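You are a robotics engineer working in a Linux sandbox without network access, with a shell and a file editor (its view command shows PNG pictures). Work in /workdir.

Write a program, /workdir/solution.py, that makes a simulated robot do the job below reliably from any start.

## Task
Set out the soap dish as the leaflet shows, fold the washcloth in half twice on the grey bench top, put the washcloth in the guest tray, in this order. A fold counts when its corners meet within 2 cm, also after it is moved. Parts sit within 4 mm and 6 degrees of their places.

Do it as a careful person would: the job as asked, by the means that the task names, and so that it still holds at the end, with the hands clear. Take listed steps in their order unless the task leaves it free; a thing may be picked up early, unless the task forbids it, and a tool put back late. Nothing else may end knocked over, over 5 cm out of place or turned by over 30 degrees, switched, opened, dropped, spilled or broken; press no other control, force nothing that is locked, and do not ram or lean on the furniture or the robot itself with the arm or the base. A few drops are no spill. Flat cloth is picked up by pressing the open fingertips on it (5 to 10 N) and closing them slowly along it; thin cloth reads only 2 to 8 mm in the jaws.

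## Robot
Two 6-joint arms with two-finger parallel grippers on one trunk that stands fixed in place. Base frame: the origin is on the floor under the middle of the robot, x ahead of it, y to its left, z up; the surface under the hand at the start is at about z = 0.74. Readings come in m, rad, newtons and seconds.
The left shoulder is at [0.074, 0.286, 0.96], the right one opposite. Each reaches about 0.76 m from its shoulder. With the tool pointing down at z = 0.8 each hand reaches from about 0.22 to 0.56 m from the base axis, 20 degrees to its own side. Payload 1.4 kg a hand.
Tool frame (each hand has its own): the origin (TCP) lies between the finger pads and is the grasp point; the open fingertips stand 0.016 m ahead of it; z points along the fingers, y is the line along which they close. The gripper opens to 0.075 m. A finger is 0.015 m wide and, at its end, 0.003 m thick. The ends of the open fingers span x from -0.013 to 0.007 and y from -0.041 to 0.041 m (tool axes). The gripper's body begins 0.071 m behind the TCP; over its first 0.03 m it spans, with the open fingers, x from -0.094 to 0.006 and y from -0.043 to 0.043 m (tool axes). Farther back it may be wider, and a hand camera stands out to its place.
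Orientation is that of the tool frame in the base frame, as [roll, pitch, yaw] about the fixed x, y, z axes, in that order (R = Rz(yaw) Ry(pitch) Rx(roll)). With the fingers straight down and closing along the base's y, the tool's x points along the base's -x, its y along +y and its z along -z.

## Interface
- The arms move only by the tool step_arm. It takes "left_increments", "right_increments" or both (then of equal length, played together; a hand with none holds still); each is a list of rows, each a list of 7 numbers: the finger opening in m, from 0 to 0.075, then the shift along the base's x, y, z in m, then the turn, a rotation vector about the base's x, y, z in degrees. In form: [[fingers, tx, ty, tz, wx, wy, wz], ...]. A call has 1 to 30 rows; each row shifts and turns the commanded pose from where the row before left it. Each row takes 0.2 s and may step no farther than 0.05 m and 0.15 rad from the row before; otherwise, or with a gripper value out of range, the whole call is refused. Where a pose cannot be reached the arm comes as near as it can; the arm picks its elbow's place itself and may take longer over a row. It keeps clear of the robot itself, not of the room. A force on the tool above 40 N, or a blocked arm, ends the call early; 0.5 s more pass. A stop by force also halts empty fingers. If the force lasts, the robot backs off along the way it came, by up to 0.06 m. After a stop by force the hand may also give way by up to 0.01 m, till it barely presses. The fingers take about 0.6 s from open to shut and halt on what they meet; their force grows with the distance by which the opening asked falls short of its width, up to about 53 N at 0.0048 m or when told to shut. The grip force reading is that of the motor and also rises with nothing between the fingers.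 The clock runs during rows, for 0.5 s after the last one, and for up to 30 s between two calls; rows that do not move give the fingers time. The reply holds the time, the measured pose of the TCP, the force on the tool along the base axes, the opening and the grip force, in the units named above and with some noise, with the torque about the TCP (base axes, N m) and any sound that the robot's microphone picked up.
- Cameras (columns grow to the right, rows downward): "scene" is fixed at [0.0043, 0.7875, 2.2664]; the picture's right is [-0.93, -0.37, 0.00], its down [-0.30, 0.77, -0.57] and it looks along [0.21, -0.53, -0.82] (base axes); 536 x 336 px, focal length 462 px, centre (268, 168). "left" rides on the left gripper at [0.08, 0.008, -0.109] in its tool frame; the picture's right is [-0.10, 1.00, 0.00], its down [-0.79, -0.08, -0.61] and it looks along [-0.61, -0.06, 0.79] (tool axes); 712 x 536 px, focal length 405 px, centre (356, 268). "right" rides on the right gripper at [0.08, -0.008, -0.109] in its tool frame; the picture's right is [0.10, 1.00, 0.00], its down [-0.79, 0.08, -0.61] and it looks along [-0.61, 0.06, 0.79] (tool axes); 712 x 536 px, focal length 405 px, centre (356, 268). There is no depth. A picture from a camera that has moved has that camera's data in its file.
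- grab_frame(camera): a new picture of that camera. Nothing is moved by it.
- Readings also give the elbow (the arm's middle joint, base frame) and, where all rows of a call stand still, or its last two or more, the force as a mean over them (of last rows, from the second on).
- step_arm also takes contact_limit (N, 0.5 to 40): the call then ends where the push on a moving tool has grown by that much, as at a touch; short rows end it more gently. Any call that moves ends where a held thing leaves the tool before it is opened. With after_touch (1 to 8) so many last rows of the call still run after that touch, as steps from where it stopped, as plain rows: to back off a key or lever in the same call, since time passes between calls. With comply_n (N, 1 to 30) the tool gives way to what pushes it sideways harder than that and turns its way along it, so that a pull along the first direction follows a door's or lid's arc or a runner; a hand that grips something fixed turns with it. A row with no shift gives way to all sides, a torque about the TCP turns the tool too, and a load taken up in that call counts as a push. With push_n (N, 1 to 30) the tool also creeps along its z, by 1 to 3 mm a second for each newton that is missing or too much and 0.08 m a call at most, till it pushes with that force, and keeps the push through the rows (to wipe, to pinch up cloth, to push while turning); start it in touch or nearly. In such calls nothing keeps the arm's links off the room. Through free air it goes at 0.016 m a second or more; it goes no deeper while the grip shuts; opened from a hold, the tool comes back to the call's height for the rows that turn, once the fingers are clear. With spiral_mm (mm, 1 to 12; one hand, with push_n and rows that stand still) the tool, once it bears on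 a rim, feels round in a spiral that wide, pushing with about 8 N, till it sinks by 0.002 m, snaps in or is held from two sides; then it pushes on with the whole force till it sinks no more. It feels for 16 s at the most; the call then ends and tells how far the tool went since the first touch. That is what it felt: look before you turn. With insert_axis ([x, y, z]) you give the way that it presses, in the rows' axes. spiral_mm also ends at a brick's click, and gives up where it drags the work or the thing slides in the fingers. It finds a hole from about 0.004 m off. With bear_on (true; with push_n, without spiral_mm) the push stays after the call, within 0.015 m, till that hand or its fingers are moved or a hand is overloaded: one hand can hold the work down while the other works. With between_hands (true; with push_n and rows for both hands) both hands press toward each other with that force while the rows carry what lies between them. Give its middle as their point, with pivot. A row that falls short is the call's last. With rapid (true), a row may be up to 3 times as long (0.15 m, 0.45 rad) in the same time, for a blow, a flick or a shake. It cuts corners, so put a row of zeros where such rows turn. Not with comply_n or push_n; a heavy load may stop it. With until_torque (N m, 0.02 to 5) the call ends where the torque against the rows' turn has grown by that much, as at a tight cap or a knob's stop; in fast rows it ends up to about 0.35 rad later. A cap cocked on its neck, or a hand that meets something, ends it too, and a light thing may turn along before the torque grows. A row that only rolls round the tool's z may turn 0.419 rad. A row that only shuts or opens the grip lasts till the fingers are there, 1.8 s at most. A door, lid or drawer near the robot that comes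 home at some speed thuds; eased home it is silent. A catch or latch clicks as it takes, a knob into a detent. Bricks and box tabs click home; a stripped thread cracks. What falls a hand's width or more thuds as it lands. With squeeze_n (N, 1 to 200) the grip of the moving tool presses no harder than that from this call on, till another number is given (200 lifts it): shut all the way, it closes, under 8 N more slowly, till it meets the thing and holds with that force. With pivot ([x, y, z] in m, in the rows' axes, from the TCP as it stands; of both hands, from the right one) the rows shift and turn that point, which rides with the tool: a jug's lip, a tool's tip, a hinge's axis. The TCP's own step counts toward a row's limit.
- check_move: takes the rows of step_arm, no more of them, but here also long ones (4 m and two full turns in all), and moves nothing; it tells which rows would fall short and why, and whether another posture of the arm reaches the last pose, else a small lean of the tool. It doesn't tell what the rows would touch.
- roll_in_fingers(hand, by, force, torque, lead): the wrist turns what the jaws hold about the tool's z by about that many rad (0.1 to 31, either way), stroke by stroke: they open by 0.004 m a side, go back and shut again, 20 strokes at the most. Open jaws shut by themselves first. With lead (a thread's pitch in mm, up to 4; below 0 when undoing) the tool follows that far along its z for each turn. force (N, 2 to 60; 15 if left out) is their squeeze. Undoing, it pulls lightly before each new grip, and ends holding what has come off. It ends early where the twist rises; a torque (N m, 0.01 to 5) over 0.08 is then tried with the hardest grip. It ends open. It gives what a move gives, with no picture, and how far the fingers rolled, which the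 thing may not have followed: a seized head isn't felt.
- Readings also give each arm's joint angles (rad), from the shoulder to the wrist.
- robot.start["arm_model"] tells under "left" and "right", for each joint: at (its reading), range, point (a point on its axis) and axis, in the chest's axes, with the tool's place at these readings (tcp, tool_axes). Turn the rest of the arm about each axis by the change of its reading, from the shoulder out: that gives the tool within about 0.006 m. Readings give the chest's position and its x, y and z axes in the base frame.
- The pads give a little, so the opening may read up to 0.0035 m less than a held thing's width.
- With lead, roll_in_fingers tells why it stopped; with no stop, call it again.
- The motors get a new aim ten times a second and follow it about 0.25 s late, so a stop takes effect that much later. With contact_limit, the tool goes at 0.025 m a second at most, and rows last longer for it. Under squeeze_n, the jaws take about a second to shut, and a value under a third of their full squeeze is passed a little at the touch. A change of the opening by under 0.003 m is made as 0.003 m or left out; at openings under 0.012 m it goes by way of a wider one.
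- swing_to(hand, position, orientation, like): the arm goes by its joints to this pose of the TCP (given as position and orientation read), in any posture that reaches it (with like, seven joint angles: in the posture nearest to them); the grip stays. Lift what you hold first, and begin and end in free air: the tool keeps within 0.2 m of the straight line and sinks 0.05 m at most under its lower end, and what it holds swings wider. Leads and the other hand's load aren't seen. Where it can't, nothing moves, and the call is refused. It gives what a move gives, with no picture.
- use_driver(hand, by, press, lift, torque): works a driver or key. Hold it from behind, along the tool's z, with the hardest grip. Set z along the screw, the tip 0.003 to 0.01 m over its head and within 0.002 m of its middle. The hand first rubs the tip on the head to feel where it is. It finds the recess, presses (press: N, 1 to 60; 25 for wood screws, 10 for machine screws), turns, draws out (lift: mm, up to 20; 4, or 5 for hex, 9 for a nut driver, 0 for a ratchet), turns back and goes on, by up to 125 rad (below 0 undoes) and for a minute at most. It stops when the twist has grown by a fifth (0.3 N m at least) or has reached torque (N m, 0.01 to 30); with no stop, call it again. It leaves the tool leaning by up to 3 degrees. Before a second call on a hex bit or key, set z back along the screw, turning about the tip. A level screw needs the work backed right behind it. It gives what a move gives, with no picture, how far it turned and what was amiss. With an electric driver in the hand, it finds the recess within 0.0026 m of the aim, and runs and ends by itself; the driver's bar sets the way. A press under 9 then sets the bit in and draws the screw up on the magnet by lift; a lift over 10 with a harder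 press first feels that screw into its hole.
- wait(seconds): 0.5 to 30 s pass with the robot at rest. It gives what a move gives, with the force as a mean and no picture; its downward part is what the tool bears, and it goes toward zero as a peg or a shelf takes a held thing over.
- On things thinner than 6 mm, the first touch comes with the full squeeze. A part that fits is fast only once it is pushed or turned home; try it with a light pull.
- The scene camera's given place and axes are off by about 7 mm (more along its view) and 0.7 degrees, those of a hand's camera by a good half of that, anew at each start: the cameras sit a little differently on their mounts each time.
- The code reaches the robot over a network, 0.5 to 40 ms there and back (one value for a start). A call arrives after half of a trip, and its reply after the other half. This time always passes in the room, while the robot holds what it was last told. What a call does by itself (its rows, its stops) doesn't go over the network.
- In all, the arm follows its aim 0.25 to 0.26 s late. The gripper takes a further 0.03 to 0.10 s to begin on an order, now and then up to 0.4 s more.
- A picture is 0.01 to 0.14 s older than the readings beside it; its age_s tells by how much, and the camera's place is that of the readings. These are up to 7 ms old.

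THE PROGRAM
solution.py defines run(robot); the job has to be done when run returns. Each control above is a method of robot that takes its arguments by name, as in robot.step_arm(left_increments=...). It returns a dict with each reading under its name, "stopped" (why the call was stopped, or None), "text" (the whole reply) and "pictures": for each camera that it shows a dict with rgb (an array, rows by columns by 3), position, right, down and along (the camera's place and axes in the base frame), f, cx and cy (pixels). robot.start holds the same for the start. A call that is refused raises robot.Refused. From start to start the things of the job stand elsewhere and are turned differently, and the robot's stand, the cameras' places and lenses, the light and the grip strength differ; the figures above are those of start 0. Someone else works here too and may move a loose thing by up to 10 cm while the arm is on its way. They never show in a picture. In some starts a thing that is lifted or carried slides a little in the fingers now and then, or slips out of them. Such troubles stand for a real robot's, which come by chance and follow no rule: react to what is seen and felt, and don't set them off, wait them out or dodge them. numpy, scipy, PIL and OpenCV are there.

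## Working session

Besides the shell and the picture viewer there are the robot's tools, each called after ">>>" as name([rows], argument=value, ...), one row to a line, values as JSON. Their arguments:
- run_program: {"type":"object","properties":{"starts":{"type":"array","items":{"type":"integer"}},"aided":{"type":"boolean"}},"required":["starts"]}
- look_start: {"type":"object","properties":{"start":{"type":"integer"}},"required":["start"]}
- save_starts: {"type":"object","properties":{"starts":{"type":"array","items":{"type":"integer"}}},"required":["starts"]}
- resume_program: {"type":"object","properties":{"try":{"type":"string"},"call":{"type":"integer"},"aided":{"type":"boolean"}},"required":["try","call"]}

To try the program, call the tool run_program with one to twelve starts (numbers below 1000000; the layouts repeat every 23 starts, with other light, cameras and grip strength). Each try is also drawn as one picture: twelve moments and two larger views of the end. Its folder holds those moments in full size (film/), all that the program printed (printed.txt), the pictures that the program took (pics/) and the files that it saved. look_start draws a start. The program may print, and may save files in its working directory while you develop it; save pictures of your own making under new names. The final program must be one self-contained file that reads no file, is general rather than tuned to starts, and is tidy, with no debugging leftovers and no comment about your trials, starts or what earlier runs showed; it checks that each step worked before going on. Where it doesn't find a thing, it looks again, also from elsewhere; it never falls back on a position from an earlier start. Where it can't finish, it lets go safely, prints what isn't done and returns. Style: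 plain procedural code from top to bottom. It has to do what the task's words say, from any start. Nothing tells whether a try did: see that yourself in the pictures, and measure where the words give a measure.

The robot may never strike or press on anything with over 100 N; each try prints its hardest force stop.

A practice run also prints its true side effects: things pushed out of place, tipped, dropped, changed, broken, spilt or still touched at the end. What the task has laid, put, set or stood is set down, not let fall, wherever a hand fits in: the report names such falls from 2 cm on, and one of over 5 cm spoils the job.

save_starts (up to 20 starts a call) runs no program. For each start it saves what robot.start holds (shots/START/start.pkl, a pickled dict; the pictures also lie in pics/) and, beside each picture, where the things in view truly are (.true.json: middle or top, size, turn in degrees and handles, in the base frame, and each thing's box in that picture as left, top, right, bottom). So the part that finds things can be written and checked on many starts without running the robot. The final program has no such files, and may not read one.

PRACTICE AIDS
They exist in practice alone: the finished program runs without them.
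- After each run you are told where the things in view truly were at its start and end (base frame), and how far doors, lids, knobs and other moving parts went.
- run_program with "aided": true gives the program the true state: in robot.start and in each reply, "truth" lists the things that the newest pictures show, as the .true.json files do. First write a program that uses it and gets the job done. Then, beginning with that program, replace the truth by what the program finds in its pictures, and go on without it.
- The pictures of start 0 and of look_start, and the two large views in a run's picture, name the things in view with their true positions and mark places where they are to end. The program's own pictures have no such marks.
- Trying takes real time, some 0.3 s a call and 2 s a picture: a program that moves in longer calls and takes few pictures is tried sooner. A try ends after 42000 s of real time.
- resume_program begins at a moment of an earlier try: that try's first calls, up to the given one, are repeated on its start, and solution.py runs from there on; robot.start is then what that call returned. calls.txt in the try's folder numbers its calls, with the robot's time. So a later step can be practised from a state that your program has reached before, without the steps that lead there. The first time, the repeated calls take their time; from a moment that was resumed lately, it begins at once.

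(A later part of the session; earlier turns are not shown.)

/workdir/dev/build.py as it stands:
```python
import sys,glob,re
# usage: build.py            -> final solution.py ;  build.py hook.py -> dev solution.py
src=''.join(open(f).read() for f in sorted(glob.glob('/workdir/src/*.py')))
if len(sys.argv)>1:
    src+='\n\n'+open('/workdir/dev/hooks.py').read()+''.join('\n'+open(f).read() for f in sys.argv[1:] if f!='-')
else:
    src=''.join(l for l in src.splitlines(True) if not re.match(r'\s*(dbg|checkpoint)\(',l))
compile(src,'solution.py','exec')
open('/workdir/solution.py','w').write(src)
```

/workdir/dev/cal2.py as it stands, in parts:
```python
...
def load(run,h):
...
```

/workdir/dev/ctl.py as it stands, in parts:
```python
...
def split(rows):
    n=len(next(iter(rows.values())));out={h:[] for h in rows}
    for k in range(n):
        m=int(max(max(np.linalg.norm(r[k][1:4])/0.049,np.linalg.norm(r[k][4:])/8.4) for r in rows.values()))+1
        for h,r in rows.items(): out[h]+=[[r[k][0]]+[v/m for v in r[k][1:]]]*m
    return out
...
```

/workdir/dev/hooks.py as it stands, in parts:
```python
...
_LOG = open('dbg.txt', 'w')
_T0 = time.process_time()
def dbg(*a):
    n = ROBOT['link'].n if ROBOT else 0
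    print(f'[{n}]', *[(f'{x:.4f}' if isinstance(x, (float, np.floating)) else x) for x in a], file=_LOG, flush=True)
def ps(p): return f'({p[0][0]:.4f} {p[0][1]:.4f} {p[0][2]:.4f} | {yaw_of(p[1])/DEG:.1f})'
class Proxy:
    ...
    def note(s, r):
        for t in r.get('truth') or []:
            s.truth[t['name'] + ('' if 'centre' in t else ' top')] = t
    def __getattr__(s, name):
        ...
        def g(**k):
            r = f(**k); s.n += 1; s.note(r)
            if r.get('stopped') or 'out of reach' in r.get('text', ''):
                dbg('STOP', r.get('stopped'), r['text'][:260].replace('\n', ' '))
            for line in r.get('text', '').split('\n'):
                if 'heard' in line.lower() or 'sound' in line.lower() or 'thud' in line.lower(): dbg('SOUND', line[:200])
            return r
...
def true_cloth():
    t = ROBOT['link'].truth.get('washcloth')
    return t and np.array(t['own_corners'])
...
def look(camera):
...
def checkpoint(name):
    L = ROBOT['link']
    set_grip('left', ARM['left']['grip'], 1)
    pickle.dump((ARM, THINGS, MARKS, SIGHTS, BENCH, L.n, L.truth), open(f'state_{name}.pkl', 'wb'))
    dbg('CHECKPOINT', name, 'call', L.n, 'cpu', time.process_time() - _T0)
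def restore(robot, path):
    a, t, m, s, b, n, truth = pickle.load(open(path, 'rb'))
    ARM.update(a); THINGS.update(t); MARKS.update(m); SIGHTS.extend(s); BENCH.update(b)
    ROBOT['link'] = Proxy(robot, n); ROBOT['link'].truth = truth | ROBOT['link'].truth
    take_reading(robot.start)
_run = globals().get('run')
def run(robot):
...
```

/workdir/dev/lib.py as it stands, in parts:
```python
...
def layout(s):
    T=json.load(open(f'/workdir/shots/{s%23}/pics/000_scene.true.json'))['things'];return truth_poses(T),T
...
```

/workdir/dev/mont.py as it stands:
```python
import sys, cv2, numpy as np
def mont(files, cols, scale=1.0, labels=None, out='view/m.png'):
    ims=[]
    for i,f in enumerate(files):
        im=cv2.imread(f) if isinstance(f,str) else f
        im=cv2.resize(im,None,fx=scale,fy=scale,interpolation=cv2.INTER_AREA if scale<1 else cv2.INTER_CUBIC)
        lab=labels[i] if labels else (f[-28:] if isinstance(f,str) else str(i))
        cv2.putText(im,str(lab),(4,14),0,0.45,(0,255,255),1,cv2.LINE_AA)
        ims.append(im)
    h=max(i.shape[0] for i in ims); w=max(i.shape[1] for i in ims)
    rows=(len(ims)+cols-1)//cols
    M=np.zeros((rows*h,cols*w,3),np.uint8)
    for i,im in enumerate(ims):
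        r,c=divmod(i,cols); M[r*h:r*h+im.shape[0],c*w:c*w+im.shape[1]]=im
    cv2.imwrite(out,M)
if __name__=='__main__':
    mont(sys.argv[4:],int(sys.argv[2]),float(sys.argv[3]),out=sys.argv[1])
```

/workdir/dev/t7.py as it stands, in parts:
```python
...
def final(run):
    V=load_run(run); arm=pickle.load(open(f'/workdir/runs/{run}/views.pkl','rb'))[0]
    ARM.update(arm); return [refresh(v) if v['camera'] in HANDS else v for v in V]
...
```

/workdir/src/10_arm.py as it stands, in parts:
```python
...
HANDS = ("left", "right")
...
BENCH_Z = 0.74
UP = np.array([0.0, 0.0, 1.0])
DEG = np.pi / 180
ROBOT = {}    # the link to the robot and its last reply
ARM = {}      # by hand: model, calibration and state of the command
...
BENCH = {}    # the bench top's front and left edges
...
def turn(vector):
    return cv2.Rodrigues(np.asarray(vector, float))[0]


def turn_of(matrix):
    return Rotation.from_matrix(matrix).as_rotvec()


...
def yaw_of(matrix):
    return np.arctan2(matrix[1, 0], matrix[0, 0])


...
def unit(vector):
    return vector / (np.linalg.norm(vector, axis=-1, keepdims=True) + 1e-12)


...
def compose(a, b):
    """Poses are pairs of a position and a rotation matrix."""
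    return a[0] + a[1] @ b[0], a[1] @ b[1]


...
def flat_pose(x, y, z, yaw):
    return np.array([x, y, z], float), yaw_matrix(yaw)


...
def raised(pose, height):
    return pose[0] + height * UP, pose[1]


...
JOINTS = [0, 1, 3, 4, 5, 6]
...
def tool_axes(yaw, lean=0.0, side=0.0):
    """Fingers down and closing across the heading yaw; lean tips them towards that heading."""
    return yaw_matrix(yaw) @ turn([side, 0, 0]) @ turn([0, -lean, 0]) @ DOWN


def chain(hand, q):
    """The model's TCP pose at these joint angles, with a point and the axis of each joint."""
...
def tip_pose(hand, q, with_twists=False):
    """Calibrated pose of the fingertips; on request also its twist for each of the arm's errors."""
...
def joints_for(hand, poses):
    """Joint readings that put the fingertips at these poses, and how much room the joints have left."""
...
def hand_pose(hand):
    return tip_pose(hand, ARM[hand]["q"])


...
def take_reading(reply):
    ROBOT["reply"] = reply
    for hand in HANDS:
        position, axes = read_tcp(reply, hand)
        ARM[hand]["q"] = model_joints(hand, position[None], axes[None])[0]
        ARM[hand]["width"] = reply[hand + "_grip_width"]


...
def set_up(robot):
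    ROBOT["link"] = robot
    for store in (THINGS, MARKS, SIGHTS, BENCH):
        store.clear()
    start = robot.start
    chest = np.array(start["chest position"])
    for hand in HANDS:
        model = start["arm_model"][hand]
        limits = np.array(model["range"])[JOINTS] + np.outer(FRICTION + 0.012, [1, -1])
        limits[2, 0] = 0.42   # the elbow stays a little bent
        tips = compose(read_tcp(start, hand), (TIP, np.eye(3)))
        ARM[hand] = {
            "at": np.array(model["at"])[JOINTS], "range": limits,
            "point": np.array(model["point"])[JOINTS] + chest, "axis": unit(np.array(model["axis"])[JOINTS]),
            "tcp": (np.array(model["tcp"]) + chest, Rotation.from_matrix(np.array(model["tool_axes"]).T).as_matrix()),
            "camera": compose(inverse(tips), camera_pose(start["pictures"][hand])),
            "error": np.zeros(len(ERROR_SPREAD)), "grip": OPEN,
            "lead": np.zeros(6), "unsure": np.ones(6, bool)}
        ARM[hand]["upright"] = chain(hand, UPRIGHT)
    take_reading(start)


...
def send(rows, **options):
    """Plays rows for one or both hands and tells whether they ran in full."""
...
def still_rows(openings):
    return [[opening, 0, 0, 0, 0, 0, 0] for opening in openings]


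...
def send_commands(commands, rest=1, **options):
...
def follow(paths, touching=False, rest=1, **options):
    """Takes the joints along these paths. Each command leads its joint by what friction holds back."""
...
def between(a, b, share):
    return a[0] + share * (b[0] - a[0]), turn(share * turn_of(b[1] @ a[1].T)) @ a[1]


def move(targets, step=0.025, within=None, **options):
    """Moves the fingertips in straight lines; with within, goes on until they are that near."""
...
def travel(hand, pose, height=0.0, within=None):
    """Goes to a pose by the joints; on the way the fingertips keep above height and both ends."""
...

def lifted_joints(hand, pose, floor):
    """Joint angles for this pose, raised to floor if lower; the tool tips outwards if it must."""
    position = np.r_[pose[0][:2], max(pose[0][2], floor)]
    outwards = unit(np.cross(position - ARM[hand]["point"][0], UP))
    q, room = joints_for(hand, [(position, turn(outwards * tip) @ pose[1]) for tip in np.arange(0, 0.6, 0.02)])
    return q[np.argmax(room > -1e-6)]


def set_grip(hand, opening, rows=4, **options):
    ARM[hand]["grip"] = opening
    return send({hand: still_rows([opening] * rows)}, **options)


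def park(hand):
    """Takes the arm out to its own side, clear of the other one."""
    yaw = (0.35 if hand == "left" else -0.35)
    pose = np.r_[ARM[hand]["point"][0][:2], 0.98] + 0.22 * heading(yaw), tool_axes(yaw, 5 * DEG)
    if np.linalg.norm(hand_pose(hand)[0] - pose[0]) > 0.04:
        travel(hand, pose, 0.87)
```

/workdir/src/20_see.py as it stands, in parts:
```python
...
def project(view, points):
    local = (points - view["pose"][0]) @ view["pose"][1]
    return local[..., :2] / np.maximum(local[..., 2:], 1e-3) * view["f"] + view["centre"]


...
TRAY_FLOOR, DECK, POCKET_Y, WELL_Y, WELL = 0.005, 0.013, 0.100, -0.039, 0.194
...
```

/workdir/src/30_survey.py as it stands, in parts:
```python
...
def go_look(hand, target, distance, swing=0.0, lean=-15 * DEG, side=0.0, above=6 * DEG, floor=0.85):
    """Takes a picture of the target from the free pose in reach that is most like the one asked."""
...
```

View /workdir/start0/pics/000_scene.png

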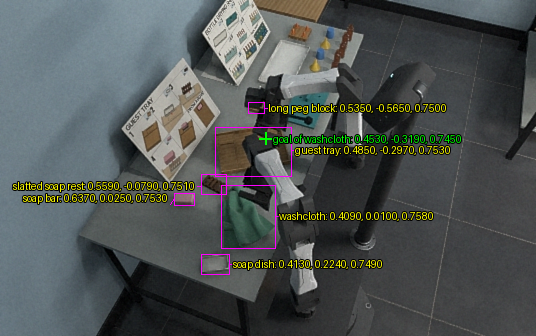

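```bash
cd /workdir && ls runs/011_start0 runs/011_start0/film && grep CHECK runs/011_start*/dbg.txt | grep parts && cat shots/0/pics/000_scene.true.json | python3 -c "
import json,sys
d=json.load(sys.stdin)
for t in d['things']: print(t)
print({k:v for k,v in d.items() if k!='things'})"
```

```text
runs/011_start0:
calls.txt
dbg.txt
film
film.png
pics
printed.txt
solution.py
state_dish.pkl
state_parts.pkl
state_rest.pkl
state_soap.pkl
state_survey.pkl
views.pkl

runs/011_start0/film:
00_0s.png
01_25s.png
02_43s.png
03_70s.png
04_102s.png
05_138s.png
06_178s.png
07_223s.png
08_277s.png
09_345s.png
10_432s.png
11_497s.png
runs/011_start0/dbg.txt:[340] CHECKPOINT parts call 340 cpu 29.4706
runs/011_start1/dbg.txt:[313] CHECKPOINT parts call 313 cpu 28.1787
runs/011_start13/dbg.txt:[261] CHECKPOINT parts call 261 cpu 26.0199
runs/011_start14/dbg.txt:[335] CHECKPOINT parts call 335 cpu 29.5435
runs/011_start15/dbg.txt:[388] CHECKPOINT parts call 388 cpu 36.4765
runs/011_start17/dbg.txt:[436] CHECKPOINT parts call 436 cpu 36.9227
runs/011_start2/dbg.txt:[359] CHECKPOINT parts call 359 cpu 29.1490
runs/011_start20/dbg.txt:[238] CHECKPOINT parts call 238 cpu 25.5421
runs/011_start22/dbg.txt:[417] CHECKPOINT parts call 417 cpu 34.1553
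runs/011_start4/dbg.txt:[416] CHECKPOINT parts call 416 cpu 37.6999
runs/011_start6/dbg.txt:[306] CHECKPOINT parts call 306 cpu 26.7876
runs/011_start8/dbg.txt:[292] CHECKPOINT parts call 292 cpu 26.9955
{'name': 'guest tray', 'centre': [0.485, -0.297, 0.753], 'size': [0.206, 0.284, 0.026], 'yaw': -57.0, 'tilt': 0, 'foot_top_z': [0.74, 0.766], 'box': [215, 127, 291, 176]}
{'name': 'soap dish', 'centre': [0.413, 0.224, 0.749], 'size': [0.095, 0.058, 0.018], 'yaw': -151.0, 'tilt': 0, 'foot_top_z': [0.74, 0.758], 'box': [201, 254, 229, 274]}
{'name': 'slatted soap rest', 'centre': [0.559, -0.079, 0.751], 'size': [0.084, 0.047, 0.022], 'yaw': -10.0, 'tilt': 0, 'foot_top_z': [0.74, 0.762], 'box': [201, 174, 226, 194]}
{'name': 'soap bar', 'centre': [0.637, 0.025, 0.753], 'size': [0.074, 0.042, 0.026], 'yaw': 18.0, 'tilt': 0, 'foot_top_z': [0.74, 0.766], 'box': [174, 193, 194, 205]}
{'name': 'washcloth', 'centre': [0.409, 0.01, 0.758], 'corners': [[0.474, -0.097, 0.762], [0.49, 0.003, 0.758], [0.412, 0.153, 0.744], [0.267, 0.005, 0.746]], 'top_z': 0.794, 'own_corners': [[0.441, 0.012, 0.743], [0.488, -0.087, 0.743], [0.267, 0.005, 0.746], [0.412, 0.153, 0.744]], 'lies_open': 0.43, 'box': [221, 185, 275, 248]}
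{'name': 'grey bench top', 'top': [0.585, -0.45, 0.74], 'size': [1.48, 0.68], 'yaw': -90.0}
{'name': 'guest tray', 'top': [0.453, -0.319, 0.745], 'size': [0.194, 0.194], 'yaw': -57.0}
{'name': 'long peg', 'centre': [0.505, -0.517, 0.783], 'size': [0.023, 0.023, 0.069], 'yaw': -90.0, 'tilt': 0, 'foot_top_z': [0.749, 0.818]}
{'name': 'long peg', 'centre': [0.505, -0.565, 0.783], 'size': [0.023, 0.023, 0.069], 'yaw': -90.0, 'tilt': 0, 'foot_top_z': [0.749, 0.818]}
{'name': 'long peg', 'centre': [0.565, -0.541, 0.783], 'size': [0.023, 0.023, 0.069], 'yaw': -90.0, 'tilt': 0, 'foot_top_z': [0.749, 0.818]}
{'name': 'long peg block', 'centre': [0.535, -0.565, 0.75], 'size': [0.136, 0.1, 0.02], 'yaw': -90.0, 'tilt': 0, 'foot_top_z': [0.74, 0.76], 'box': [248, 102, 264, 113]}
{'time_s': 0.0}
```

```bash
cd /workdir/dev && cat > c1.py <<'EOF'
from lib import *
for s in range(23):
    P,T=layout(s)
    c=[t for t in T if t['name']=='washcloth'][0]
    b=[t for t in T if t['name']=='grey bench top'][0]
    front=b['top'][0]-0.34; left=b['top'][1]+0.74
    oc=np.array(c['own_corners'])
    tr=P['tray']
    w=compose(tr,flat_pose(0,WELL_Y,0,0))[0]
    cs=[compose(tr,flat_pose(a*.103,b_*.142,0,0))[0] for a in(-1,1) for b_ in(-1,1)]
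    print(s,'front %.3f left %.2f'%(front,left),'c',np.round(c['centre'][:2],2),'own',np.round(oc[:,:2]-c['centre'][:2],2).tolist(),np.round((oc[:,2]-.74)*1000).astype(int),'tray maxy %.2f'%max(p[1] for p in cs),'well',np.round(w[:2],2),round(yaw_of(tr[1])/DEG))
EOF
python3 c1.py
```

```text
0 front 0.245 left 0.29 c [0.41 0.01] own [[0.03, 0.0], [0.08, -0.1], [-0.14, -0.0], [0.0, 0.14]] [3 3 6 4] tray maxy -0.13 well [ 0.45 -0.32] -57
1 front 0.295 left 0.24 c [ 0.46 -0.04] own [[0.03, 0.0], [0.08, -0.1], [-0.14, -0.0], [0.0, 0.14]] [3 3 6 4] tray maxy -0.26 well [ 0.54 -0.36] 90
2 front 0.295 left 0.29 c [0.46 0.01] own [[0.03, 0.0], [0.08, -0.1], [-0.14, -0.0], [0.0, 0.14]] [3 3 6 4] tray maxy -0.13 well [ 0.49 -0.26] -116
3 front 0.295 left 0.29 c [0.46 0.01] own [[0.03, 0.0], [0.08, -0.1], [-0.14, -0.0], [0.0, 0.14]] [3 3 6 4] tray maxy -0.15 well [ 0.45 -0.28] -164
4 front 0.245 left 0.34 c [0.39 0.04] own [[0.01, -0.0], [0.08, -0.1], [-0.14, 0.02], [0.01, 0.13]] [3 3 7 4] tray maxy -0.16 well [ 0.54 -0.3 ] 78
5 front 0.245 left 0.39 c [0.41 0.11] own [[0.03, 0.0], [0.08, -0.1], [-0.14, -0.01], [0.0, 0.14]] [3 3 6 4] tray maxy -0.04 well [ 0.52 -0.18] 78
6 front 0.295 left 0.34 c [0.45 0.02] own [[0.02, 0.01], [0.09, -0.08], [-0.13, 0.0], [0.01, 0.15]] [3 3 3 4] tray maxy -0.12 well [ 0.5  -0.23] -175
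7 front 0.195 left 0.34 c [0.36 0.06] own [[0.03, 0.0], [0.08, -0.1], [-0.14, -0.0], [0.0, 0.14]] [3 3 6 4] tray maxy -0.11 well [ 0.43 -0.23] 85
8 front 0.195 left 0.29 c [0.36 0.01] own [[0.03, 0.0], [0.08, -0.1], [-0.14, -0.0], [0.0, 0.14]] [3 3 6 4] tray maxy -0.19 well [ 0.44 -0.29] 91
9 front 0.295 left 0.39 c [0.46 0.11] own [[0.03, 0.0], [0.08, -0.1], [-0.14, -0.01], [0.0, 0.14]] [3 3 6 4] tray maxy -0.01 well [ 0.45 -0.22] -30
10 front 0.295 left 0.29 c [0.46 0.01] own [[0.03, 0.0], [0.08, -0.1], [-0.14, -0.0], [0.0, 0.14]] [3 3 6 4] tray maxy -0.18 well [ 0.55 -0.33] 75
11 front 0.295 left 0.24 c [ 0.46 -0.04] own [[0.03, 0.0], [0.08, -0.1], [-0.14, -0.0], [0.0, 0.14]] [3 3 6 4] tray maxy -0.19 well [ 0.53 -0.38] -3
12 front 0.195 left 0.34 c [0.38 0.04] own [[0.02, -0.0], [0.07, -0.1], [-0.14, 0.0], [0.03, 0.13]] [3 3 5 4] tray maxy -0.07 well [ 0.46 -0.27] -13
13 front 0.245 left 0.24 c [ 0.4  -0.04] own [[0.02, 0.0], [0.08, -0.09], [-0.13, 0.0], [0.01, 0.14]] [3 3 3 4] tray maxy -0.18 well [ 0.42 -0.33] -129
14 front 0.295 left 0.29 c [ 0.44 -0.01] own [[0.02, 0.0], [0.08, -0.1], [-0.11, 0.02], [0.03, 0.14]] [3 3 3 4] tray maxy -0.13 well [ 0.54 -0.26] 107
15 front 0.245 left 0.24 c [ 0.41 -0.04] own [[0.03, 0.0], [0.08, -0.1], [-0.14, -0.0], [0.0, 0.14]] [3 3 6 4] tray maxy -0.20 well [ 0.55 -0.33] 106
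16 front 0.195 left 0.34 c [0.36 0.06] own [[0.03, 0.0], [0.08, -0.1], [-0.14, -0.0], [0.0, 0.14]] [3 3 6 4] tray maxy -0.06 well [ 0.4  -0.17] 176
17 front 0.295 left 0.24 c [ 0.47 -0.07] own [[0.01, 0.0], [0.09, -0.08], [-0.13, 0.0], [0.0, 0.15]] [3 3 3 4] tray maxy -0.26 well [ 0.45 -0.37] -91
18 front 0.295 left 0.29 c [ 0.44 -0.01] own [[0.02, 0.0], [0.08, -0.09], [-0.14, -0.02], [0.03, 0.13]] [3 3 8 4] tray maxy -0.12 well [ 0.56 -0.26] 148
19 front 0.245 left 0.34 c [0.41 0.06] own [[0.03, 0.0], [0.08, -0.1], [-0.14, -0.0], [0.0, 0.14]] [3 3 6 4] tray maxy -0.14 well [ 0.41 -0.28] -77
20 front 0.195 left 0.29 c [ 0.35 -0.02] own [[0.02, -0.0], [0.08, -0.1], [-0.11, 0.01], [0.01, 0.13]] [3 3 4 4] tray maxy -0.14 well [ 0.5  -0.26] 97
21 front 0.245 left 0.34 c [0.39 0.04] own [[0.01, -0.01], [0.08, -0.09], [-0.13, 0.0], [0.02, 0.14]] [3 3 3 4] tray maxy -0.07 well [ 0.48 -0.27] -13
22 front 0.245 left 0.39 c [0.41 0.11] own [[0.03, 0.0], [0.08, -0.1], [-0.14, -0.01], [0.0, 0.14]] [3 3 6 4] tray maxy -0.08 well [ 0.56 -0.19] 94
```

```bash
cd /workdir/dev && cat t7.py && cat mont.py && cat exp_head.py | head -70 && ls ../runs
```

```text
from lib import *
def mosaic(V,z=BENCH_Z):
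    tot,w=0,1e-6
    for v in V:
        im,sh=from_above(v,v['rgb'].astype(np.float32),z); tot=tot+im*sh[...,None];w=w+sh[...,None]
    return np.clip(tot/w*1.3,0,255).astype(np.uint8)[::-1,::-1,::-1].copy()
def final(run):
    V=load_run(run); arm=pickle.load(open(f'/workdir/runs/{run}/views.pkl','rb'))[0]
    ARM.update(arm); return [refresh(v) if v['camera'] in HANDS else v for v in V]
if __name__=='__main__':
    ims=[]
    V=final('010_start0'); ims+=[mosaic([v]) for v in V[:6]]
    V=load_run('010_start17'); v=[v for v in V if v['n']==61][0]
    use(v)
    f=fit(v,'dish',flat_pose(0.4360,0.1750,0.74,114*DEG),np.r_[0.01,0.01,0.004,DEG,DEG,5*DEG],0.005)
    ims.append(overlay(v,[('dish',f['pose'],(0,255,0))])[:370,40:670])
    V=final('010_start17'); ims.append(mosaic(V[:6]))
    e=evidence([v for v in V[:18]],'dish',BENCH_Z,GRID); ims.append(cv2.cvtColor(((e+1)*127).astype(np.uint8)[::-1,::-1],cv2.COLOR_GRAY2BGR))
    mont(ims,3,1,None,'/workdir/view/m.png')
import sys, cv2, numpy as np
def mont(files, cols, scale=1.0, labels=None, out='view/m.png'):
    ims=[]
    for i,f in enumerate(files):
        im=cv2.imread(f) if isinstance(f,str) else f
        im=cv2.resize(im,None,fx=scale,fy=scale,interpolation=cv2.INTER_AREA if scale<1 else cv2.INTER_CUBIC)
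        lab=labels[i] if labels else (f[-28:] if isinstance(f,str) else str(i))
        cv2.putText(im,str(lab),(4,14),0,0.45,(0,255,255),1,cv2.LINE_AA)
        ims.append(im)
    h=max(i.shape[0] for i in ims); w=max(i.shape[1] for i in ims)
    rows=(len(ims)+cols-1)//cols
    M=np.zeros((rows*h,cols*w,3),np.uint8)
    for i,im in enumerate(ims):
        r,c=divmod(i,cols); M[r*h:r*h+im.shape[0],c*w:c*w+im.shape[1]]=im
    cv2.imwrite(out,M)
if __name__=='__main__':
    mont(sys.argv[4:],int(sys.argv[2]),float(sys.argv[3]),out=sys.argv[1])
import sys; sys.path.insert(0,'/workdir/dev')
import numpy as np, pickle, time, os
from scipy.spatial.transform import Rotation as Rot
from kin import *
np.set_printoptions(precision=4,suppress=True,linewidth=200)
S={}; LOG=[]
def note(r,tag=''):
    S['r']=r; LOG.append((tag,r)); return r
def pose(h):
    r=S['r']; return np.array(r[h+'_position']),Rot.from_euler('xyz',r[h+'_orientation']).as_matrix()
def joints(h): return np.array(S['r'][h+'_joint angles'])[J]
DOWN=np.diag([-1.,1,-1])
def ori(yaw=0,lean=0,side=0):
    return rv([0,0,np.radians(yaw)])@rv([0,-np.radians(lean),0])@rv([np.radians(side),0,0])@DOWN
def rows_to(h,p,R,g,step=0.04,n=None):
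    p0,R0=pose(h); d=np.array(p)-p0; w=Rot.from_matrix(R@R0.T).as_rotvec()
    n=n or int(max(1,np.ceil(np.linalg.norm(d)/step),np.ceil(np.linalg.norm(w)/0.13)))
    return [[float(g),*map(float,d/n),*map(float,np.degrees(w)/n)]]*n
def move(robot,h,p,R,g=0.075,step=0.04,tag='',**kw):
    rows=rows_to(h,p,R,g,step)
    r=note(robot.step_arm(**{h+'_increments':rows},**kw),tag)
    pp,RR=pose(h)
    print(f"{r['time_s']:.1f} move {h} {tag} err",(pp-p)*1000,np.degrees(Rot.from_matrix(RR@R.T).as_rotvec()),'F',r[h+'_contact_force'],r['stopped'],list(r['pictures']))
    return r
def snap(robot,c,tag=''):
    r=robot.grab_frame(camera=c); LOG.append((tag,r)); return r
def dump(name='log.pkl'): pickle.dump(LOG,open(name,'wb'))
ARM={};CMD={}
CAMP={};CAMR={}
def init(robot):
    st=robot.start; note(st,'start')
    for h in('left','right'):
        ARM[h]=make_arm(st,h); ARM[h]['rng']=ARM[h]['rng']+[0.03,-0.03]; CMD[h]=pose(h)
        p,R=pose(h)
        if h in st['pictures']:
            c=st['pictures'][h]
            CAMP[h]=R.T@(np.array(c['position'])-p);CAMR[h]=R.T@np.array([c['right'],c['down'],c['along']]).T
def seed(h,p):
    b=ARM[h]['pt'][0]; a=np.arctan2(p[1]-b[1],p[0]-b[0])*ARM[h]['ax'][0][2]
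    return np.array([a,0.6,1.3,1.1,1.57,0.])
def solve(h,p,R):
    return ik(ARM[h],np.array(p,float),R,seed(h,p))
def rows_of(h,poses,g):
    p0,R0=CMD[h];rows=[]
    for p,R in poses:
        rows.append([float(g),*map(float,p-p0),*map(float,np.degrees(Rot.from_matrix(R@R0.T).as_rotvec()))]);p0,R0=p,R
    CMD[h]=(p0,R0);return rows
def report(h,tag):
    r=S['r'];pp,RR=pose(h);p,R=CMD[h]
    ls=[l for l in r['text'].split('\n') if not any(l.startswith(k) for k in ('left_','right_','chest','time_s','left joints','right joints'))]
    print(f"{r['time_s']:.1f} {h} {tag} err",np.round((pp-p)*1000,1),np.round(np.degrees(Rot.from_matrix(RR@R.T).as_rotvec()),2),'F',r[h+'_contact_force'],'w',r[h+'_grip_width'],r['stopped'],ls)
def jmove(robot,h,p,R,g=0.075,tag='',**kw):
    q1,e=solve(h,p,R); q0,_=ik(ARM[h],*CMD[h],joints(h))
    for n in range(1,60):
        P=[fk(ARM[h],q0+(q1-q0)*i/n) for i in range(n+1)]
        if all(np.linalg.norm(a[0]-b[0])<0.045 and Rot.from_matrix(a[1]@b[1].T).magnitude()<0.135 for a,b in zip(P,P[1:])):break
    rows=rows_of(h,P[1:],g)
    for i in range(0,len(rows),30): note(robot.step_arm(**{h+'_increments':rows[i:i+30]},**kw),tag)
    report(h,tag)
def lmove(robot,h,p,R=None,g=0.075,step=0.04,tag='',**kw):
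    p0,R0=CMD[h]; R=R0 if R is None else R; p=np.array(p,float);w=Rot.from_matrix(R@R0.T).as_rotvec()
    n=int(max(1,np.ceil(np.linalg.norm(p-p0)/step),np.ceil(np.linalg.norm(w)/0.13)))
    rows=rows_of(h,[(p0+(p-p0)*i/n,rv(w*i/n)@R0) for i in range(1,n+1)],g)
    for i in range(0,len(rows),30): note(robot.step_arm(**{h+'_increments':rows[i:i+30]},**kw),tag)
    report(h,tag)
def shot(robot,h,tag=''):
    r=robot.grab_frame(camera=h); LOG.append(('pic',dict(cam=h,pic=r['pictures'][h],truth=r.get('truth'),read=S['r'],tag=tag))); return r
002_start1
004_start0
005_start5
005_start9
006_start5
007_start5
008_start10
009_start0
009_start14
009_start6
010_start0
010_start15
010_start17
010_start4
011_start0
011_start1
011_start13
011_start14
011_start15
011_start17
011_start2
011_start20
011_start22
011_start4
011_start6
011_start8
```

```bash
cd /workdir/dev && cat > c2.py <<'EOF'
from t7 import *
ims=[];lab=[]
for s in (0,6,14,20,13,4):
    V=final(f'011_start{s}')
    c=[t for t in layout(s)[1] if t['name']=='washcloth'][0]
    oc=np.array(c['own_corners'])
    best=None
    for v in V[:40]:
        if v['camera'] in HANDS:
            px=project(v,oc); ok=(px>10).all(1)&(px<[700,500]).all(1)
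            ok[ok]&=~v['blind'][px[ok,1].astype(int),px[ok,0].astype(int)]
            sc=ok.sum()-np.linalg.norm(v['pose'][0]-oc.mean(0))
            if best is None or sc>best[0]: best=(sc,v,px)
    _,v,px=best
    im=np.clip(v['rgb'][...,::-1]*1.4,0,255).astype(np.uint8).copy()
    for i,p in enumerate(px): cv2.circle(im,tuple(int(a) for a in p),3,(0,0,255),-1); cv2.putText(im,str(i),tuple(int(a)+4 for a in p),0,0.5,(0,0,255))
    ims.append(im[:400]);lab.append(f"{s} {v['n']} {v['camera']}")
mont(ims,2,1,lab,'/workdir/view/m.png')
EOF
python3 c2.py
```

```text
(no output)
```

View /workdir/view/m.png

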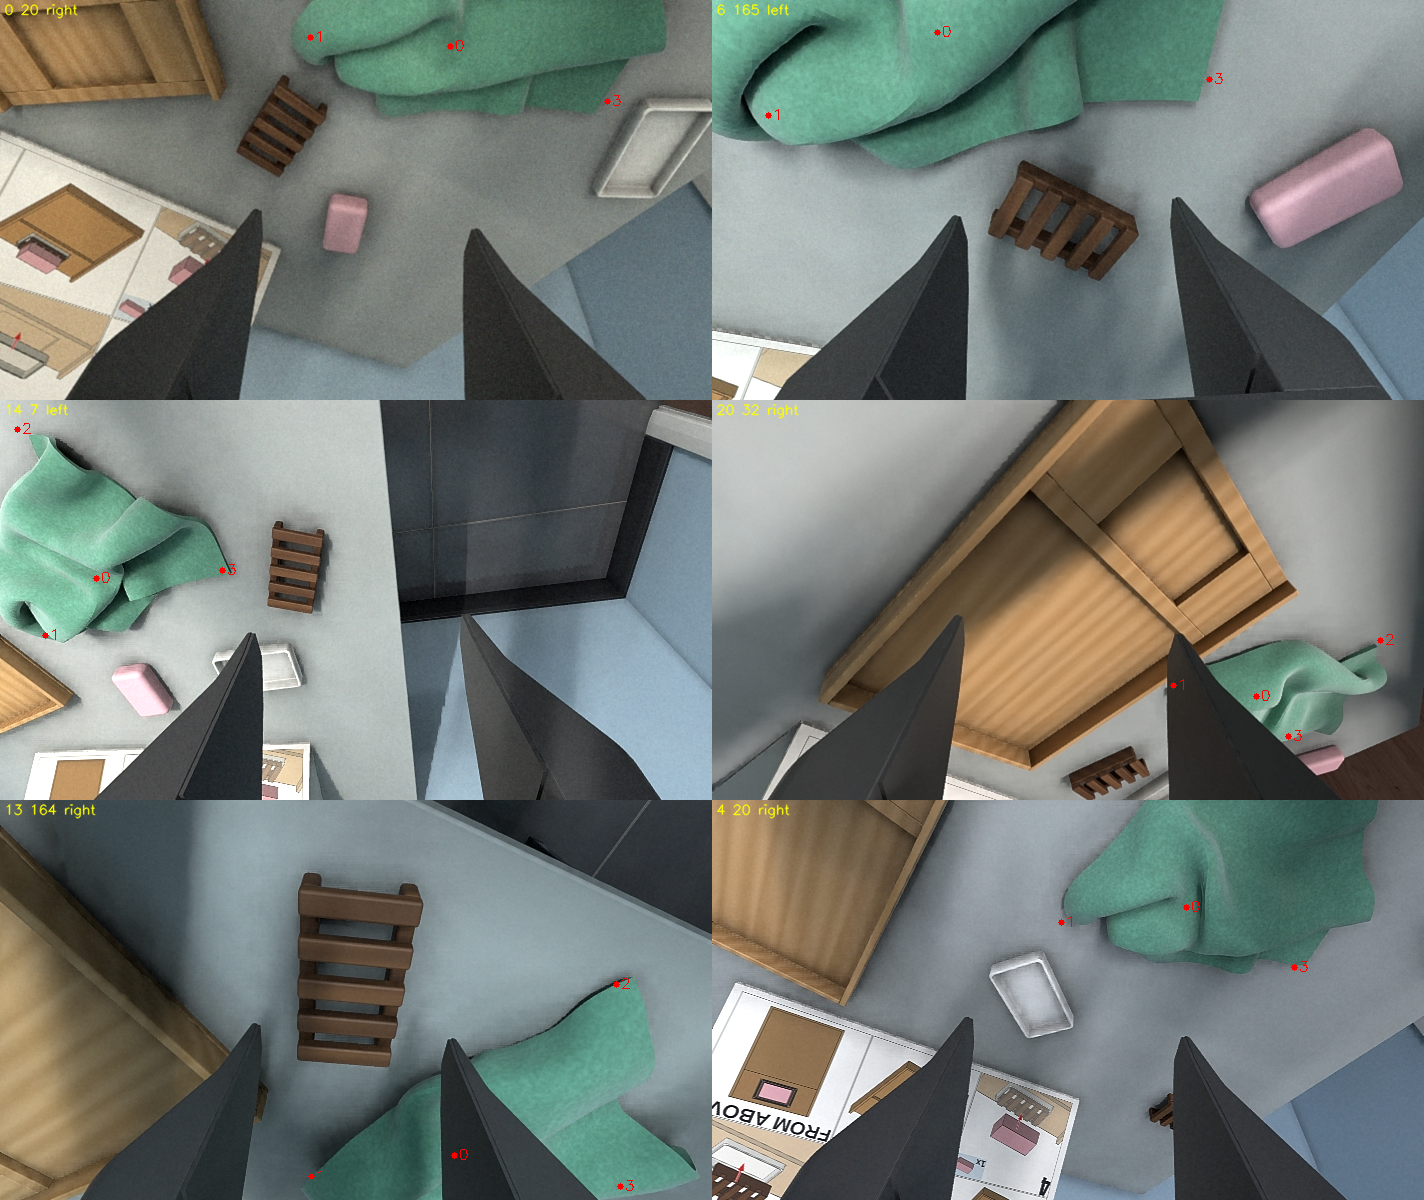

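```bash
cd /workdir && python3 - <<'EOF'
import re
p='src/10_arm.py'; s=open(p).read()
s=s.replace("limits[2, 0] = 0.42 ","limits[2, 0] = 0.55 ")
old=s[s.index("def lifted_joints"):s.index("def set_grip")]
new='''def lifted_joints(hand, pose, floor=0.0):
    """Joint angles for this pose, raised to floor if lower; the tool tips outwards to spare the arm."""
    position = np.r_[pose[0][:2], max(pose[0][2], floor)]
    outwards = unit(np.cross(position - ARM[hand]["point"][0], UP))
    tips = np.arange(0, 1.2, 0.01)
    q, room = joints_for(hand, [(position, turn(outwards * tip) @ pose[1]) for tip in tips])
    return q[np.argmin(tips + 20 * np.maximum(-room, 0) + np.maximum(0.85 - q[:, 2], 0))]


'''
s=s.replace(old,new)
open(p,'w').write(s)
p='dev/hooks.py'; s=open(p).read()
s=s.replace("""            r = f(**k); s.n += 1; s.note(r)
""","""            r = f(**k); s.n += 1; s.note(r)
            if name != 'grab_frame' and 'left_contact_force' in r:
                print(s.n, round(r['time_s'], 1), *[(h[0], np.round(r[h + '_contact_force']).tolist(), np.round(np.array(r[h + '_joint angles'])[JOINTS], 2).tolist(), r[h + '_grip_width']) for h in HANDS if h + '_increments' in k], file=_FLOG, flush=True)
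""")
s=s.replace("_T0 = time","_FLOG = open('force.txt', 'w')\n_T0 = time")
s=s.replace("def restore(robot, path):\n","""def which_start(robot):
    import glob
    cam = np.array(robot.start['arm_model']['left']['point'])
    return None
def restore(robot, path):
""")
s=s.replace("    take_reading(robot.start)\n","    for h in HANDS: ARM[h]['range'][2, 0] = 0.55\n    take_reading(robot.start)\n")
open(p,'w').write(s)
EOF
cat > dev/cl.py <<'EOF'
# cloth experiment helpers
import glob
def resume_state(robot, pattern):
    """restore the saved state whose joint readings match the robot's"""
    best = None
    for path in glob.glob('/workdir/runs/' + pattern):
        a = pickle.load(open(path, 'rb'))[0]
        d = sum(np.linalg.norm(chain_of(a, h) - np.array(robot.start[h + '_position'])) for h in HANDS)
        if best is None or d < best[0]: best = d, path
    restore(robot, best[1]); dbg('restored', best, time.time() % 10000)
    return int(best[1].split('_start')[1].split('/')[0])
def chain_of(a, h):
    ARM.update(a); return chain(h, a[h]['q'])[0][0]
def cloth_log(tag, cam='scene'):
    look(cam); t = ROBOT['link'].truth.get('washcloth')
    c = np.array(t['own_corners']); c[:, 2] -= BENCH_Z
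    dbg('CLOTH', tag, (c * 1000).round().astype(int).tolist(), 'open', t['lies_open'], 'top', round(t['top_z'] - BENCH_Z, 3),
        'tips', [(hand_pose(h)[0] * 1000 - [0, 0, 740]).round().astype(int).tolist() for h in HANDS], 'w', [ARM[h]['width'] for h in HANDS])
    return true_cloth()
STIFF = np.array([80, 80, 80, 10, 10, 10.0])
def press(hands, force, openings):
    commands = {}
    for h in hands:
        tw = tip_pose(h, ARM[h]['q'], True)[1][:3, :6]
        extra = tw.T @ (-force * UP) / STIFF
        commands[h] = [ARM[h]['q'] + ARM[h]['lead'] + extra * s for s in (0.5, 1)]
    send_commands(commands, 1)
    dbg('pressed', [(ps(hand_pose(h)), ROBOT['reply'][h + '_contact_force']) for h in hands])
    for h in hands: ARM[h]['grip'] = 0.0
    before = {h: ARM[h]['q'] + ARM[h]['lead'] for h in hands}
    send({h: still_rows(openings) for h in hands}, squeeze_n=200)
    for h in hands: ARM[h]['lead'] = before[h] - ARM[h]['q']
    dbg('closed', [(ps(hand_pose(h)), ARM[h]['width']) for h in hands])
def pinch(hand, point, yaw, lean=0.0, opening=0.03, force=7, z=BENCH_Z):
    pose = np.r_[point[:2], z], tool_axes(yaw, lean)
    ARM[hand]['grip'] = opening
    travel(hand, raised(pose, 0.03), 0.83)
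    move({hand: raised(pose, 0.012)}, 0.01, 0.002)
    move({hand: raised(pose, -0.001)}, 0.006, touching=True)
    look(hand)
    press([hand], force, list(np.linspace(opening, 0, 9)[1:]) + [0, 0])
    look(hand)
    return pose
def glide(paths, **k):
    return follow({h: [lifted_joints(h, p) for p in path] for h, path in paths.items()}, **k)
def through(points, step=0.02):
    """points: list of {hand: pose}; straight legs from the present poses"""
    hands = list(points[0]); last = {h: hand_pose(h) for h in hands}; paths = {h: [] for h in hands}
    for p in points:
        n = 1 + int(max(max(np.linalg.norm(p[h][0] - last[h][0]) / step, np.linalg.norm(turn_of(p[h][1] @ last[h][1].T)) / 0.1) for h in hands))
        for h in hands: paths[h] += [between(last[h], p[h], (i + 1) / n) for i in range(n)]
        last = p
    return glide(paths, touching=True)
def cloth_views(c):
    out = []
    for h in HANDS:
        ARM[h]['grip'] = 0.0
        out.append(go_look(h, np.r_[c[:2], BENCH_Z], 0.36, lean=-25 * DEG, above=4 * DEG))
    park('right')
    return out
def both(x, y, z, half, yaws=(-0.4, 0.6), lean=0.0):
    return {h: (np.array([x, y + s * half, z]), tool_axes(a, lean)) for h, s, a in zip(HANDS, (1, -1), yaws)}
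EOF
cat > dev/e4.py <<'EOF'
def run(robot):
    s = resume_state(robot, '011_start*/state_parts.pkl')
    c = cloth_log('heap'); mid = np.array(ROBOT['link'].truth['washcloth']['centre'])
    cloth_views(mid)
    inward = lambda k: c[k] + 0.018 * unit((mid - c[k]) * [1, 1, 0])
    pl = pinch('left', inward(3), -0.4, 10 * DEG)
    through([{'left': raised(pl, 0.03)}])
    look('left'); c = cloth_log('left lifted')
    pr = pinch('right', inward(2), 0.6, 10 * DEG)
    through([{'right': raised(pr, 0.03)}])
    look('right'); cloth_log('right lifted')
    y = BENCH['left'] - 0.25; x0 = BENCH['front'] + 0.05
    through([{'left': raised(pl, 0.12), 'right': raised(pr, 0.12)}, both(0.36, y, 1.04, 0.105)])
    cloth_log('hanging'); look('left'); look('right')
    through([both(0.36, y, 1.04, 0.118)])
    cloth_log('stretched')
    through([both(x0 + 0.27, y, 1.03, 0.118)])
    cloth_log('far')
    through([both(x0 + 0.25, y, 0.97, 0.118), both(x0 + 0.12, y, 0.82, 0.118)])
    cloth_log('half down'); look('left')
    through([both(x0, y, 0.755, 0.118)], 0.015)
    cloth_log('down'); look('left'); look('right')
    for h in HANDS: ARM[h]['grip'] = 0.03
    send({h: still_rows([0.03] * 4) for h in HANDS})
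    through([both(x0, y, 0.82, 0.118)], 0.015)
    cloth_log('released'); look('left'); look('right')
    cloth_views([x0 + 0.12, y])
    cloth_log('end')
    checkpoint('flat'); dbg(time.time() % 10000)
EOF
python3 dev/build.py dev/cl.py dev/e4.py && tail -3 runs/011_start0/calls.txt && tail -2 runs/011_start14/calls.txt
```

```text
338 496.4 s step_arm
339 496.4 s grab_frame
340 497.2 s step_arm
334 494.2 s grab_frame
335 494.9 s step_arm
```

>>> resume_program(try="011_start0", call=340, aided=true)

```text
start 0: the program ran to its end; ended at 596 s after 62 calls; force stops 0; side effects: none; picture: runs/012_start0/film.png
truly, at the start (base frame, m): guest tray middle [0.485, -0.297, 0.753], turned -57.0 degrees; soap dish middle [0.413, 0.224, 0.749], turned -151.0 degrees; slatted soap rest middle [0.559, -0.079, 0.751], turned -10.0 degrees; soap bar middle [0.637, 0.025, 0.753], turned 18.0 degrees; washcloth middle [0.409, 0.01, 0.758], its own corners [[0.441, 0.012, 0.743], [0.488, -0.087, 0.743], [0.267, 0.005, 0.746], [0.412, 0.153, 0.744]], 43% lying open; grey bench top top [0.585, -0.45, 0.74], turned -90.0 degrees; guest tray top [0.453, -0.319, 0.745], turned -57.0 degrees; long peg middle [0.505, -0.517, 0.783], turned -90.0 degrees; long peg middle [0.505, -0.565, 0.783], turned -90.0 degrees; long peg middle [0.565, -0.541, 0.783], turned -90.0 degrees; long peg block middle [0.535, -0.565, 0.75], turned -90.0 degrees
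truly, at the end (base frame, m): guest tray middle [0.485, -0.297, 0.753], turned -57.0 degrees; soap dish middle [0.57, -0.244, 0.754], turned 123.0 degrees; slatted soap rest middle [0.57, -0.247, 0.76], turned -57.0 degrees; soap bar middle [0.568, -0.242, 0.784], turned -57.0 degrees; washcloth middle [0.405, 0.064, 0.743], its own corners [[0.538, 0.201, 0.743], [0.542, -0.076, 0.743], [0.267, -0.069, 0.749], [0.268, 0.198, 0.743]], 98% lying open; grey bench top top [0.585, -0.45, 0.74], turned -90.0 degrees; guest tray top [0.453, -0.318, 0.745], turned -57.0 degrees; long peg middle [0.505, -0.517, 0.783], turned -90.0 degrees; peg deck middle [0.35, -0.645, 0.762], turned -90.0 degrees; long peg middle [0.505, -0.565, 0.783], turned -90.0 degrees; long peg middle [0.505, -0.613, 0.783], turned -90.0 degrees; long peg middle [0.565, -0.541, 0.783], turned -90.0 degrees; long peg block middle [0.535, -0.565, 0.75], turned -90.0 degrees; long peg middle [0.565, -0.589, 0.783], turned -90.0 degrees
```

>>> resume_program(try="011_start14", call=335, aided=true)

```text
start 14: the program ran to its end; ended at 592 s after 68 calls; force stops 0; side effects: none; picture: runs/013_start14/film.png
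truly, at the start (base frame, m): guest tray middle [0.504, -0.275, 0.753], turned 107.0 degrees; soap dish middle [0.595, 0.124, 0.749], turned -88.0 degrees; slatted soap rest middle [0.472, 0.2, 0.751], turned 160.0 degrees; soap bar middle [0.607, -0.031, 0.753], turned -177.0 degrees; washcloth middle [0.439, -0.006, 0.759], its own corners [[0.461, -0.001, 0.743], [0.522, -0.101, 0.743], [0.325, 0.009, 0.743], [0.47, 0.132, 0.744]], 39% lying open; grey bench top top [0.635, -0.45, 0.74], turned -90.0 degrees; guest tray top [0.541, -0.264, 0.745], turned 107.0 degrees
truly, at the end (base frame, m): guest tray middle [0.506, -0.274, 0.753], turned 107.0 degrees; soap dish middle [0.411, -0.304, 0.754], turned 108.0 degrees; slatted soap rest middle [0.41, -0.307, 0.76], turned 108.0 degrees; soap bar middle [0.41, -0.304, 0.784], turned 108.0 degrees; washcloth middle [0.43, 0.04, 0.744], its own corners [[0.57, 0.171, 0.743], [0.559, -0.105, 0.743], [0.312, -0.082, 0.743], [0.294, 0.179, 0.749]], 96% lying open; grey bench top top [0.635, -0.45, 0.74], turned -90.0 degrees; guest tray top [0.543, -0.263, 0.745], turned 107.0 degrees; long peg middle [0.555, -0.517, 0.783], turned -90.0 degrees; peg deck middle [0.4, -0.645, 0.762], turned -90.0 degrees; long peg middle [0.555, -0.565, 0.783], turned -90.0 degrees; long peg middle [0.555, -0.613, 0.783], turned -90.0 degrees; long peg middle [0.615, -0.541, 0.783], turned -90.0 degrees; long peg block middle [0.585, -0.565, 0.75], turned -90.0 degrees
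```

```bash
cd /workdir; ls runs | tail -3; cat runs/012*/dbg.txt runs/013*/dbg.txt
```

```text
011_start8
012_start0
013_start14
[340] restored (np.float64(0.00017512190339199742), '/workdir/runs/011_start0/state_parts.pkl') 3442.5487
[341] CLOTH heap [[441, 12, 3], [488, -87, 3], [267, 5, 6], [412, 153, 4]] open 0.4300 top 0.0540 tips [[265, 375, 244], [269, -373, 246]] w [0.0536, 0.0537]
[356] pressed [('(0.4130 0.1359 0.7430 | 156.7)', [0.7, 0.4, 12.4])]
[357] closed [('(0.4107 0.1307 0.7430 | 157.1)', 0.0051)]
[361] CLOTH left lifted [[441, 12, 3], [488, -87, 3], [267, 5, 6], [405, 136, 23]] open 0.4300 top 0.0540 tips [[414, 131, 31], [268, -375, 245]] w [0.0044, 0.0]
[366] pressed [('(0.2857 0.0046 0.7413 | -145.5)', [1.4, 1.2, 12.3])]
[367] closed [('(0.2872 0.0036 0.7414 | -145.6)', 0.0037)]
[371] CLOTH right lifted [[441, 12, 3], [487, -91, 3], [268, 2, 38], [407, 136, 25]] open 0.4600 top 0.0490 tips [[415, 132, 32], [288, 7, 35]] w [0.0044, 0.0037]
[373] CLOTH hanging [[383, 164, 33], [394, -98, 66], [340, -54, 303], [353, 160, 289]] open 0.1900 top 0.3220 tips [[361, 154, 299], [363, -51, 300]] w [0.0044, 0.0037]
[377] CLOTH stretched [[350, 166, 33], [339, -93, 64], [338, -64, 303], [354, 172, 290]] open 0.1100 top 0.3140 tips [[363, 168, 299], [361, -62, 299]] w [0.0044, 0.0037]
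[379] CLOTH far [[587, 140, 23], [550, -107, 78], [540, -61, 296], [558, 169, 278]] open 0.2000 top 0.3200 tips [[565, 167, 290], [565, -60, 299]] w [0.0043, 0.0037]
[381] CLOTH half down [[566, 140, 3], [597, -88, 3], [393, -64, 86], [402, 170, 64]] open 0.6300 top 0.0890 tips [[412, 166, 75], [413, -62, 79]] w [0.0043, 0.0037]
[384] CLOTH down [[538, 201, 3], [542, -76, 3], [276, -65, 23], [290, 173, 7]] open 0.9100 top 0.0270 tips [[298, 167, 15], [295, -63, 17]] w [0.0043, 0.0037]
[389] CLOTH released [[538, 201, 3], [542, -76, 3], [267, -69, 9], [268, 198, 3]] open 0.9800 top 0.0130 tips [[298, 168, 79], [299, -64, 82]] w [0.0303, 0.0298]
[401] CLOTH end [[538, 201, 3], [542, -76, 3], [267, -69, 9], [268, 198, 3]] open 0.9800 top 0.0130 tips [[269, 376, 239], [269, -374, 242]] w [0.0, 0.0]
[402] CHECKPOINT flat call 402 cpu 2.6828
[402] 3945.2175
[335] restored (np.float64(0.00043014709855023956), '/workdir/runs/011_start14/state_parts.pkl') 5218.9905
[336] CLOTH heap [[461, -1, 3], [522, -101, 3], [325, 9, 3], [470, 132, 4]] open 0.3900 top 0.0510 tips [[268, 376, 243], [268, -374, 246]] w [0.0588, 0.0536]
[353] pressed [('(0.4673 0.1154 0.7497 | 157.2)', [-1.3, 1.4, 13.0])]
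[354] closed [('(0.4645 0.1068 0.7499 | 157.4)', 0.0024)]
[358] CLOTH left lifted [[461, -1, 3], [522, -101, 3], [325, 9, 3], [471, 121, 28]] open 0.3900 top 0.0510 tips [[472, 112, 29], [270, -379, 244]] w [0.0022, 0.0]
[359] STOP None time_s: 535.7 left_position: [0.4772, 0.1037, 0.7777] left_orientation: [-3.135, 0.218, 2.708] left_contact_force: [-0.6, -0.3, -2.1] left_moment: [-0.04, -0.01, 0.0] left_grip_width: 0.0022 left_gripper_force: 46.2 left_joint angles: [0.436, 0.88, 0.0, 1.367,
[367] pressed [('(0.3444 0.0076 0.7450 | -145.7)', [-0.5, -1.4, 12.1])]
[368] STOP stopped in row 4 (right hand): the held thing left the tool; the commanded pose is now the measured one time_s: 547.0 left_position: [0.4781, 0.1032, 0.7788] left_orientation: [-3.133, 0.222, 2.709] left_contact_force: [-0.3, 0.5, 0.4] left_mean force: [0.51, -0.6, -1.56] left_moment: [0.0, -0.05, -0.04] left_grip_width: 0.0022 left_gripper_force: 46.9 left_join
[368] closed [('(0.3459 0.0071 0.7469 | -145.8)', 0.0156)]
[370] STOP None time_s: 548.0 left_position: [0.478, 0.103, 0.7787] left_orientation: [-3.133, 0.222, 2.709] left_contact_force: [0.2, -0.6, -0.3] left_moment: [0.01, 0.01, 0.0] left_grip_width: 0.0022 left_gripper_force: 46.5 left_joint angles: [0.436, 0.88, 0.0, 1.365, 0.67
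[372] CLOTH right lifted [[461, -1, 3], [508, -122, 3], [345, 4, 11], [472, 122, 31]] open 0.3900 top 0.0520 tips [[472, 112, 30], [357, 18, 29]] w [0.0022, 0.005]
[373] STOP None time_s: 548.9 left_position: [0.48, 0.1025, 0.7857] left_orientation: [-3.133, 0.218, 2.711] left_contact_force: [-0.8, 0.5, -0.6] left_moment: [0.0, 0.0, 0.0] left_grip_width: 0.0022 left_gripper_force: 46.6 left_joint angles: [0.436, 0.878, 0.0, 1.337, 0.709
[374] CLOTH hanging [[461, -1, 3], [508, -122, 3], [343, 2, 17], [474, 121, 37]] open 0.4100 top 0.0520 tips [[474, 111, 37], [355, 16, 35]] w [0.0022, 0.005]
[377] STOP None time_s: 552.1 left_position: [0.4007, 0.1518, 1.0024] left_orientation: [-3.131, 0.105, 2.707] left_contact_force: [-1.4, 0.9, -1.4] left_moment: [0.03, -0.05, 0.01] left_grip_width: 0.0022 left_gripper_force: 46.4 left_joint angles: [0.408, 0.487, 0.0, 1.114,
[378] CLOTH stretched [[438, 136, 3], [332, -76, 27], [349, -52, 235], [391, 163, 260]] open 0.2500 top 0.2620 tips [[391, 158, 257], [364, -37, 250]] w [0.0022, 0.005]
[380] CLOTH far [[612, 143, 44], [644, -119, 80], [586, -70, 272], [588, 176, 299]] open 0.2000 top 0.3020 tips [[596, 174, 300], [597, -58, 300]] w [0.0022, 0.0048]
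[382] CLOTH half down [[612, 154, 3], [598, -120, 3], [434, -76, 81], [447, 175, 92]] open 0.6400 top 0.0980 tips [[447, 173, 89], [452, -57, 92]] w [0.002, 0.0044]
[385] CLOTH down [[570, 171, 3], [559, -106, 3], [312, -75, 18], [328, 177, 30]] open 0.9200 top 0.0350 tips [[329, 173, 26], [333, -56, 27]] w [0.002, 0.0044]
[390] CLOTH released [[570, 171, 3], [559, -105, 3], [312, -82, 3], [294, 179, 9]] open 0.9600 top 0.0290 tips [[334, 173, 93], [336, -60, 92]] w [0.03, 0.0304]
[402] CLOTH end [[570, 171, 3], [559, -105, 3], [312, -82, 3], [294, 179, 9]] open 0.9600 top 0.0290 tips [[262, 374, 242], [271, -375, 240]] w [0.0, 0.0]
[403] CHECKPOINT flat call 403 cpu 2.9616
[403] 5939.5615
```

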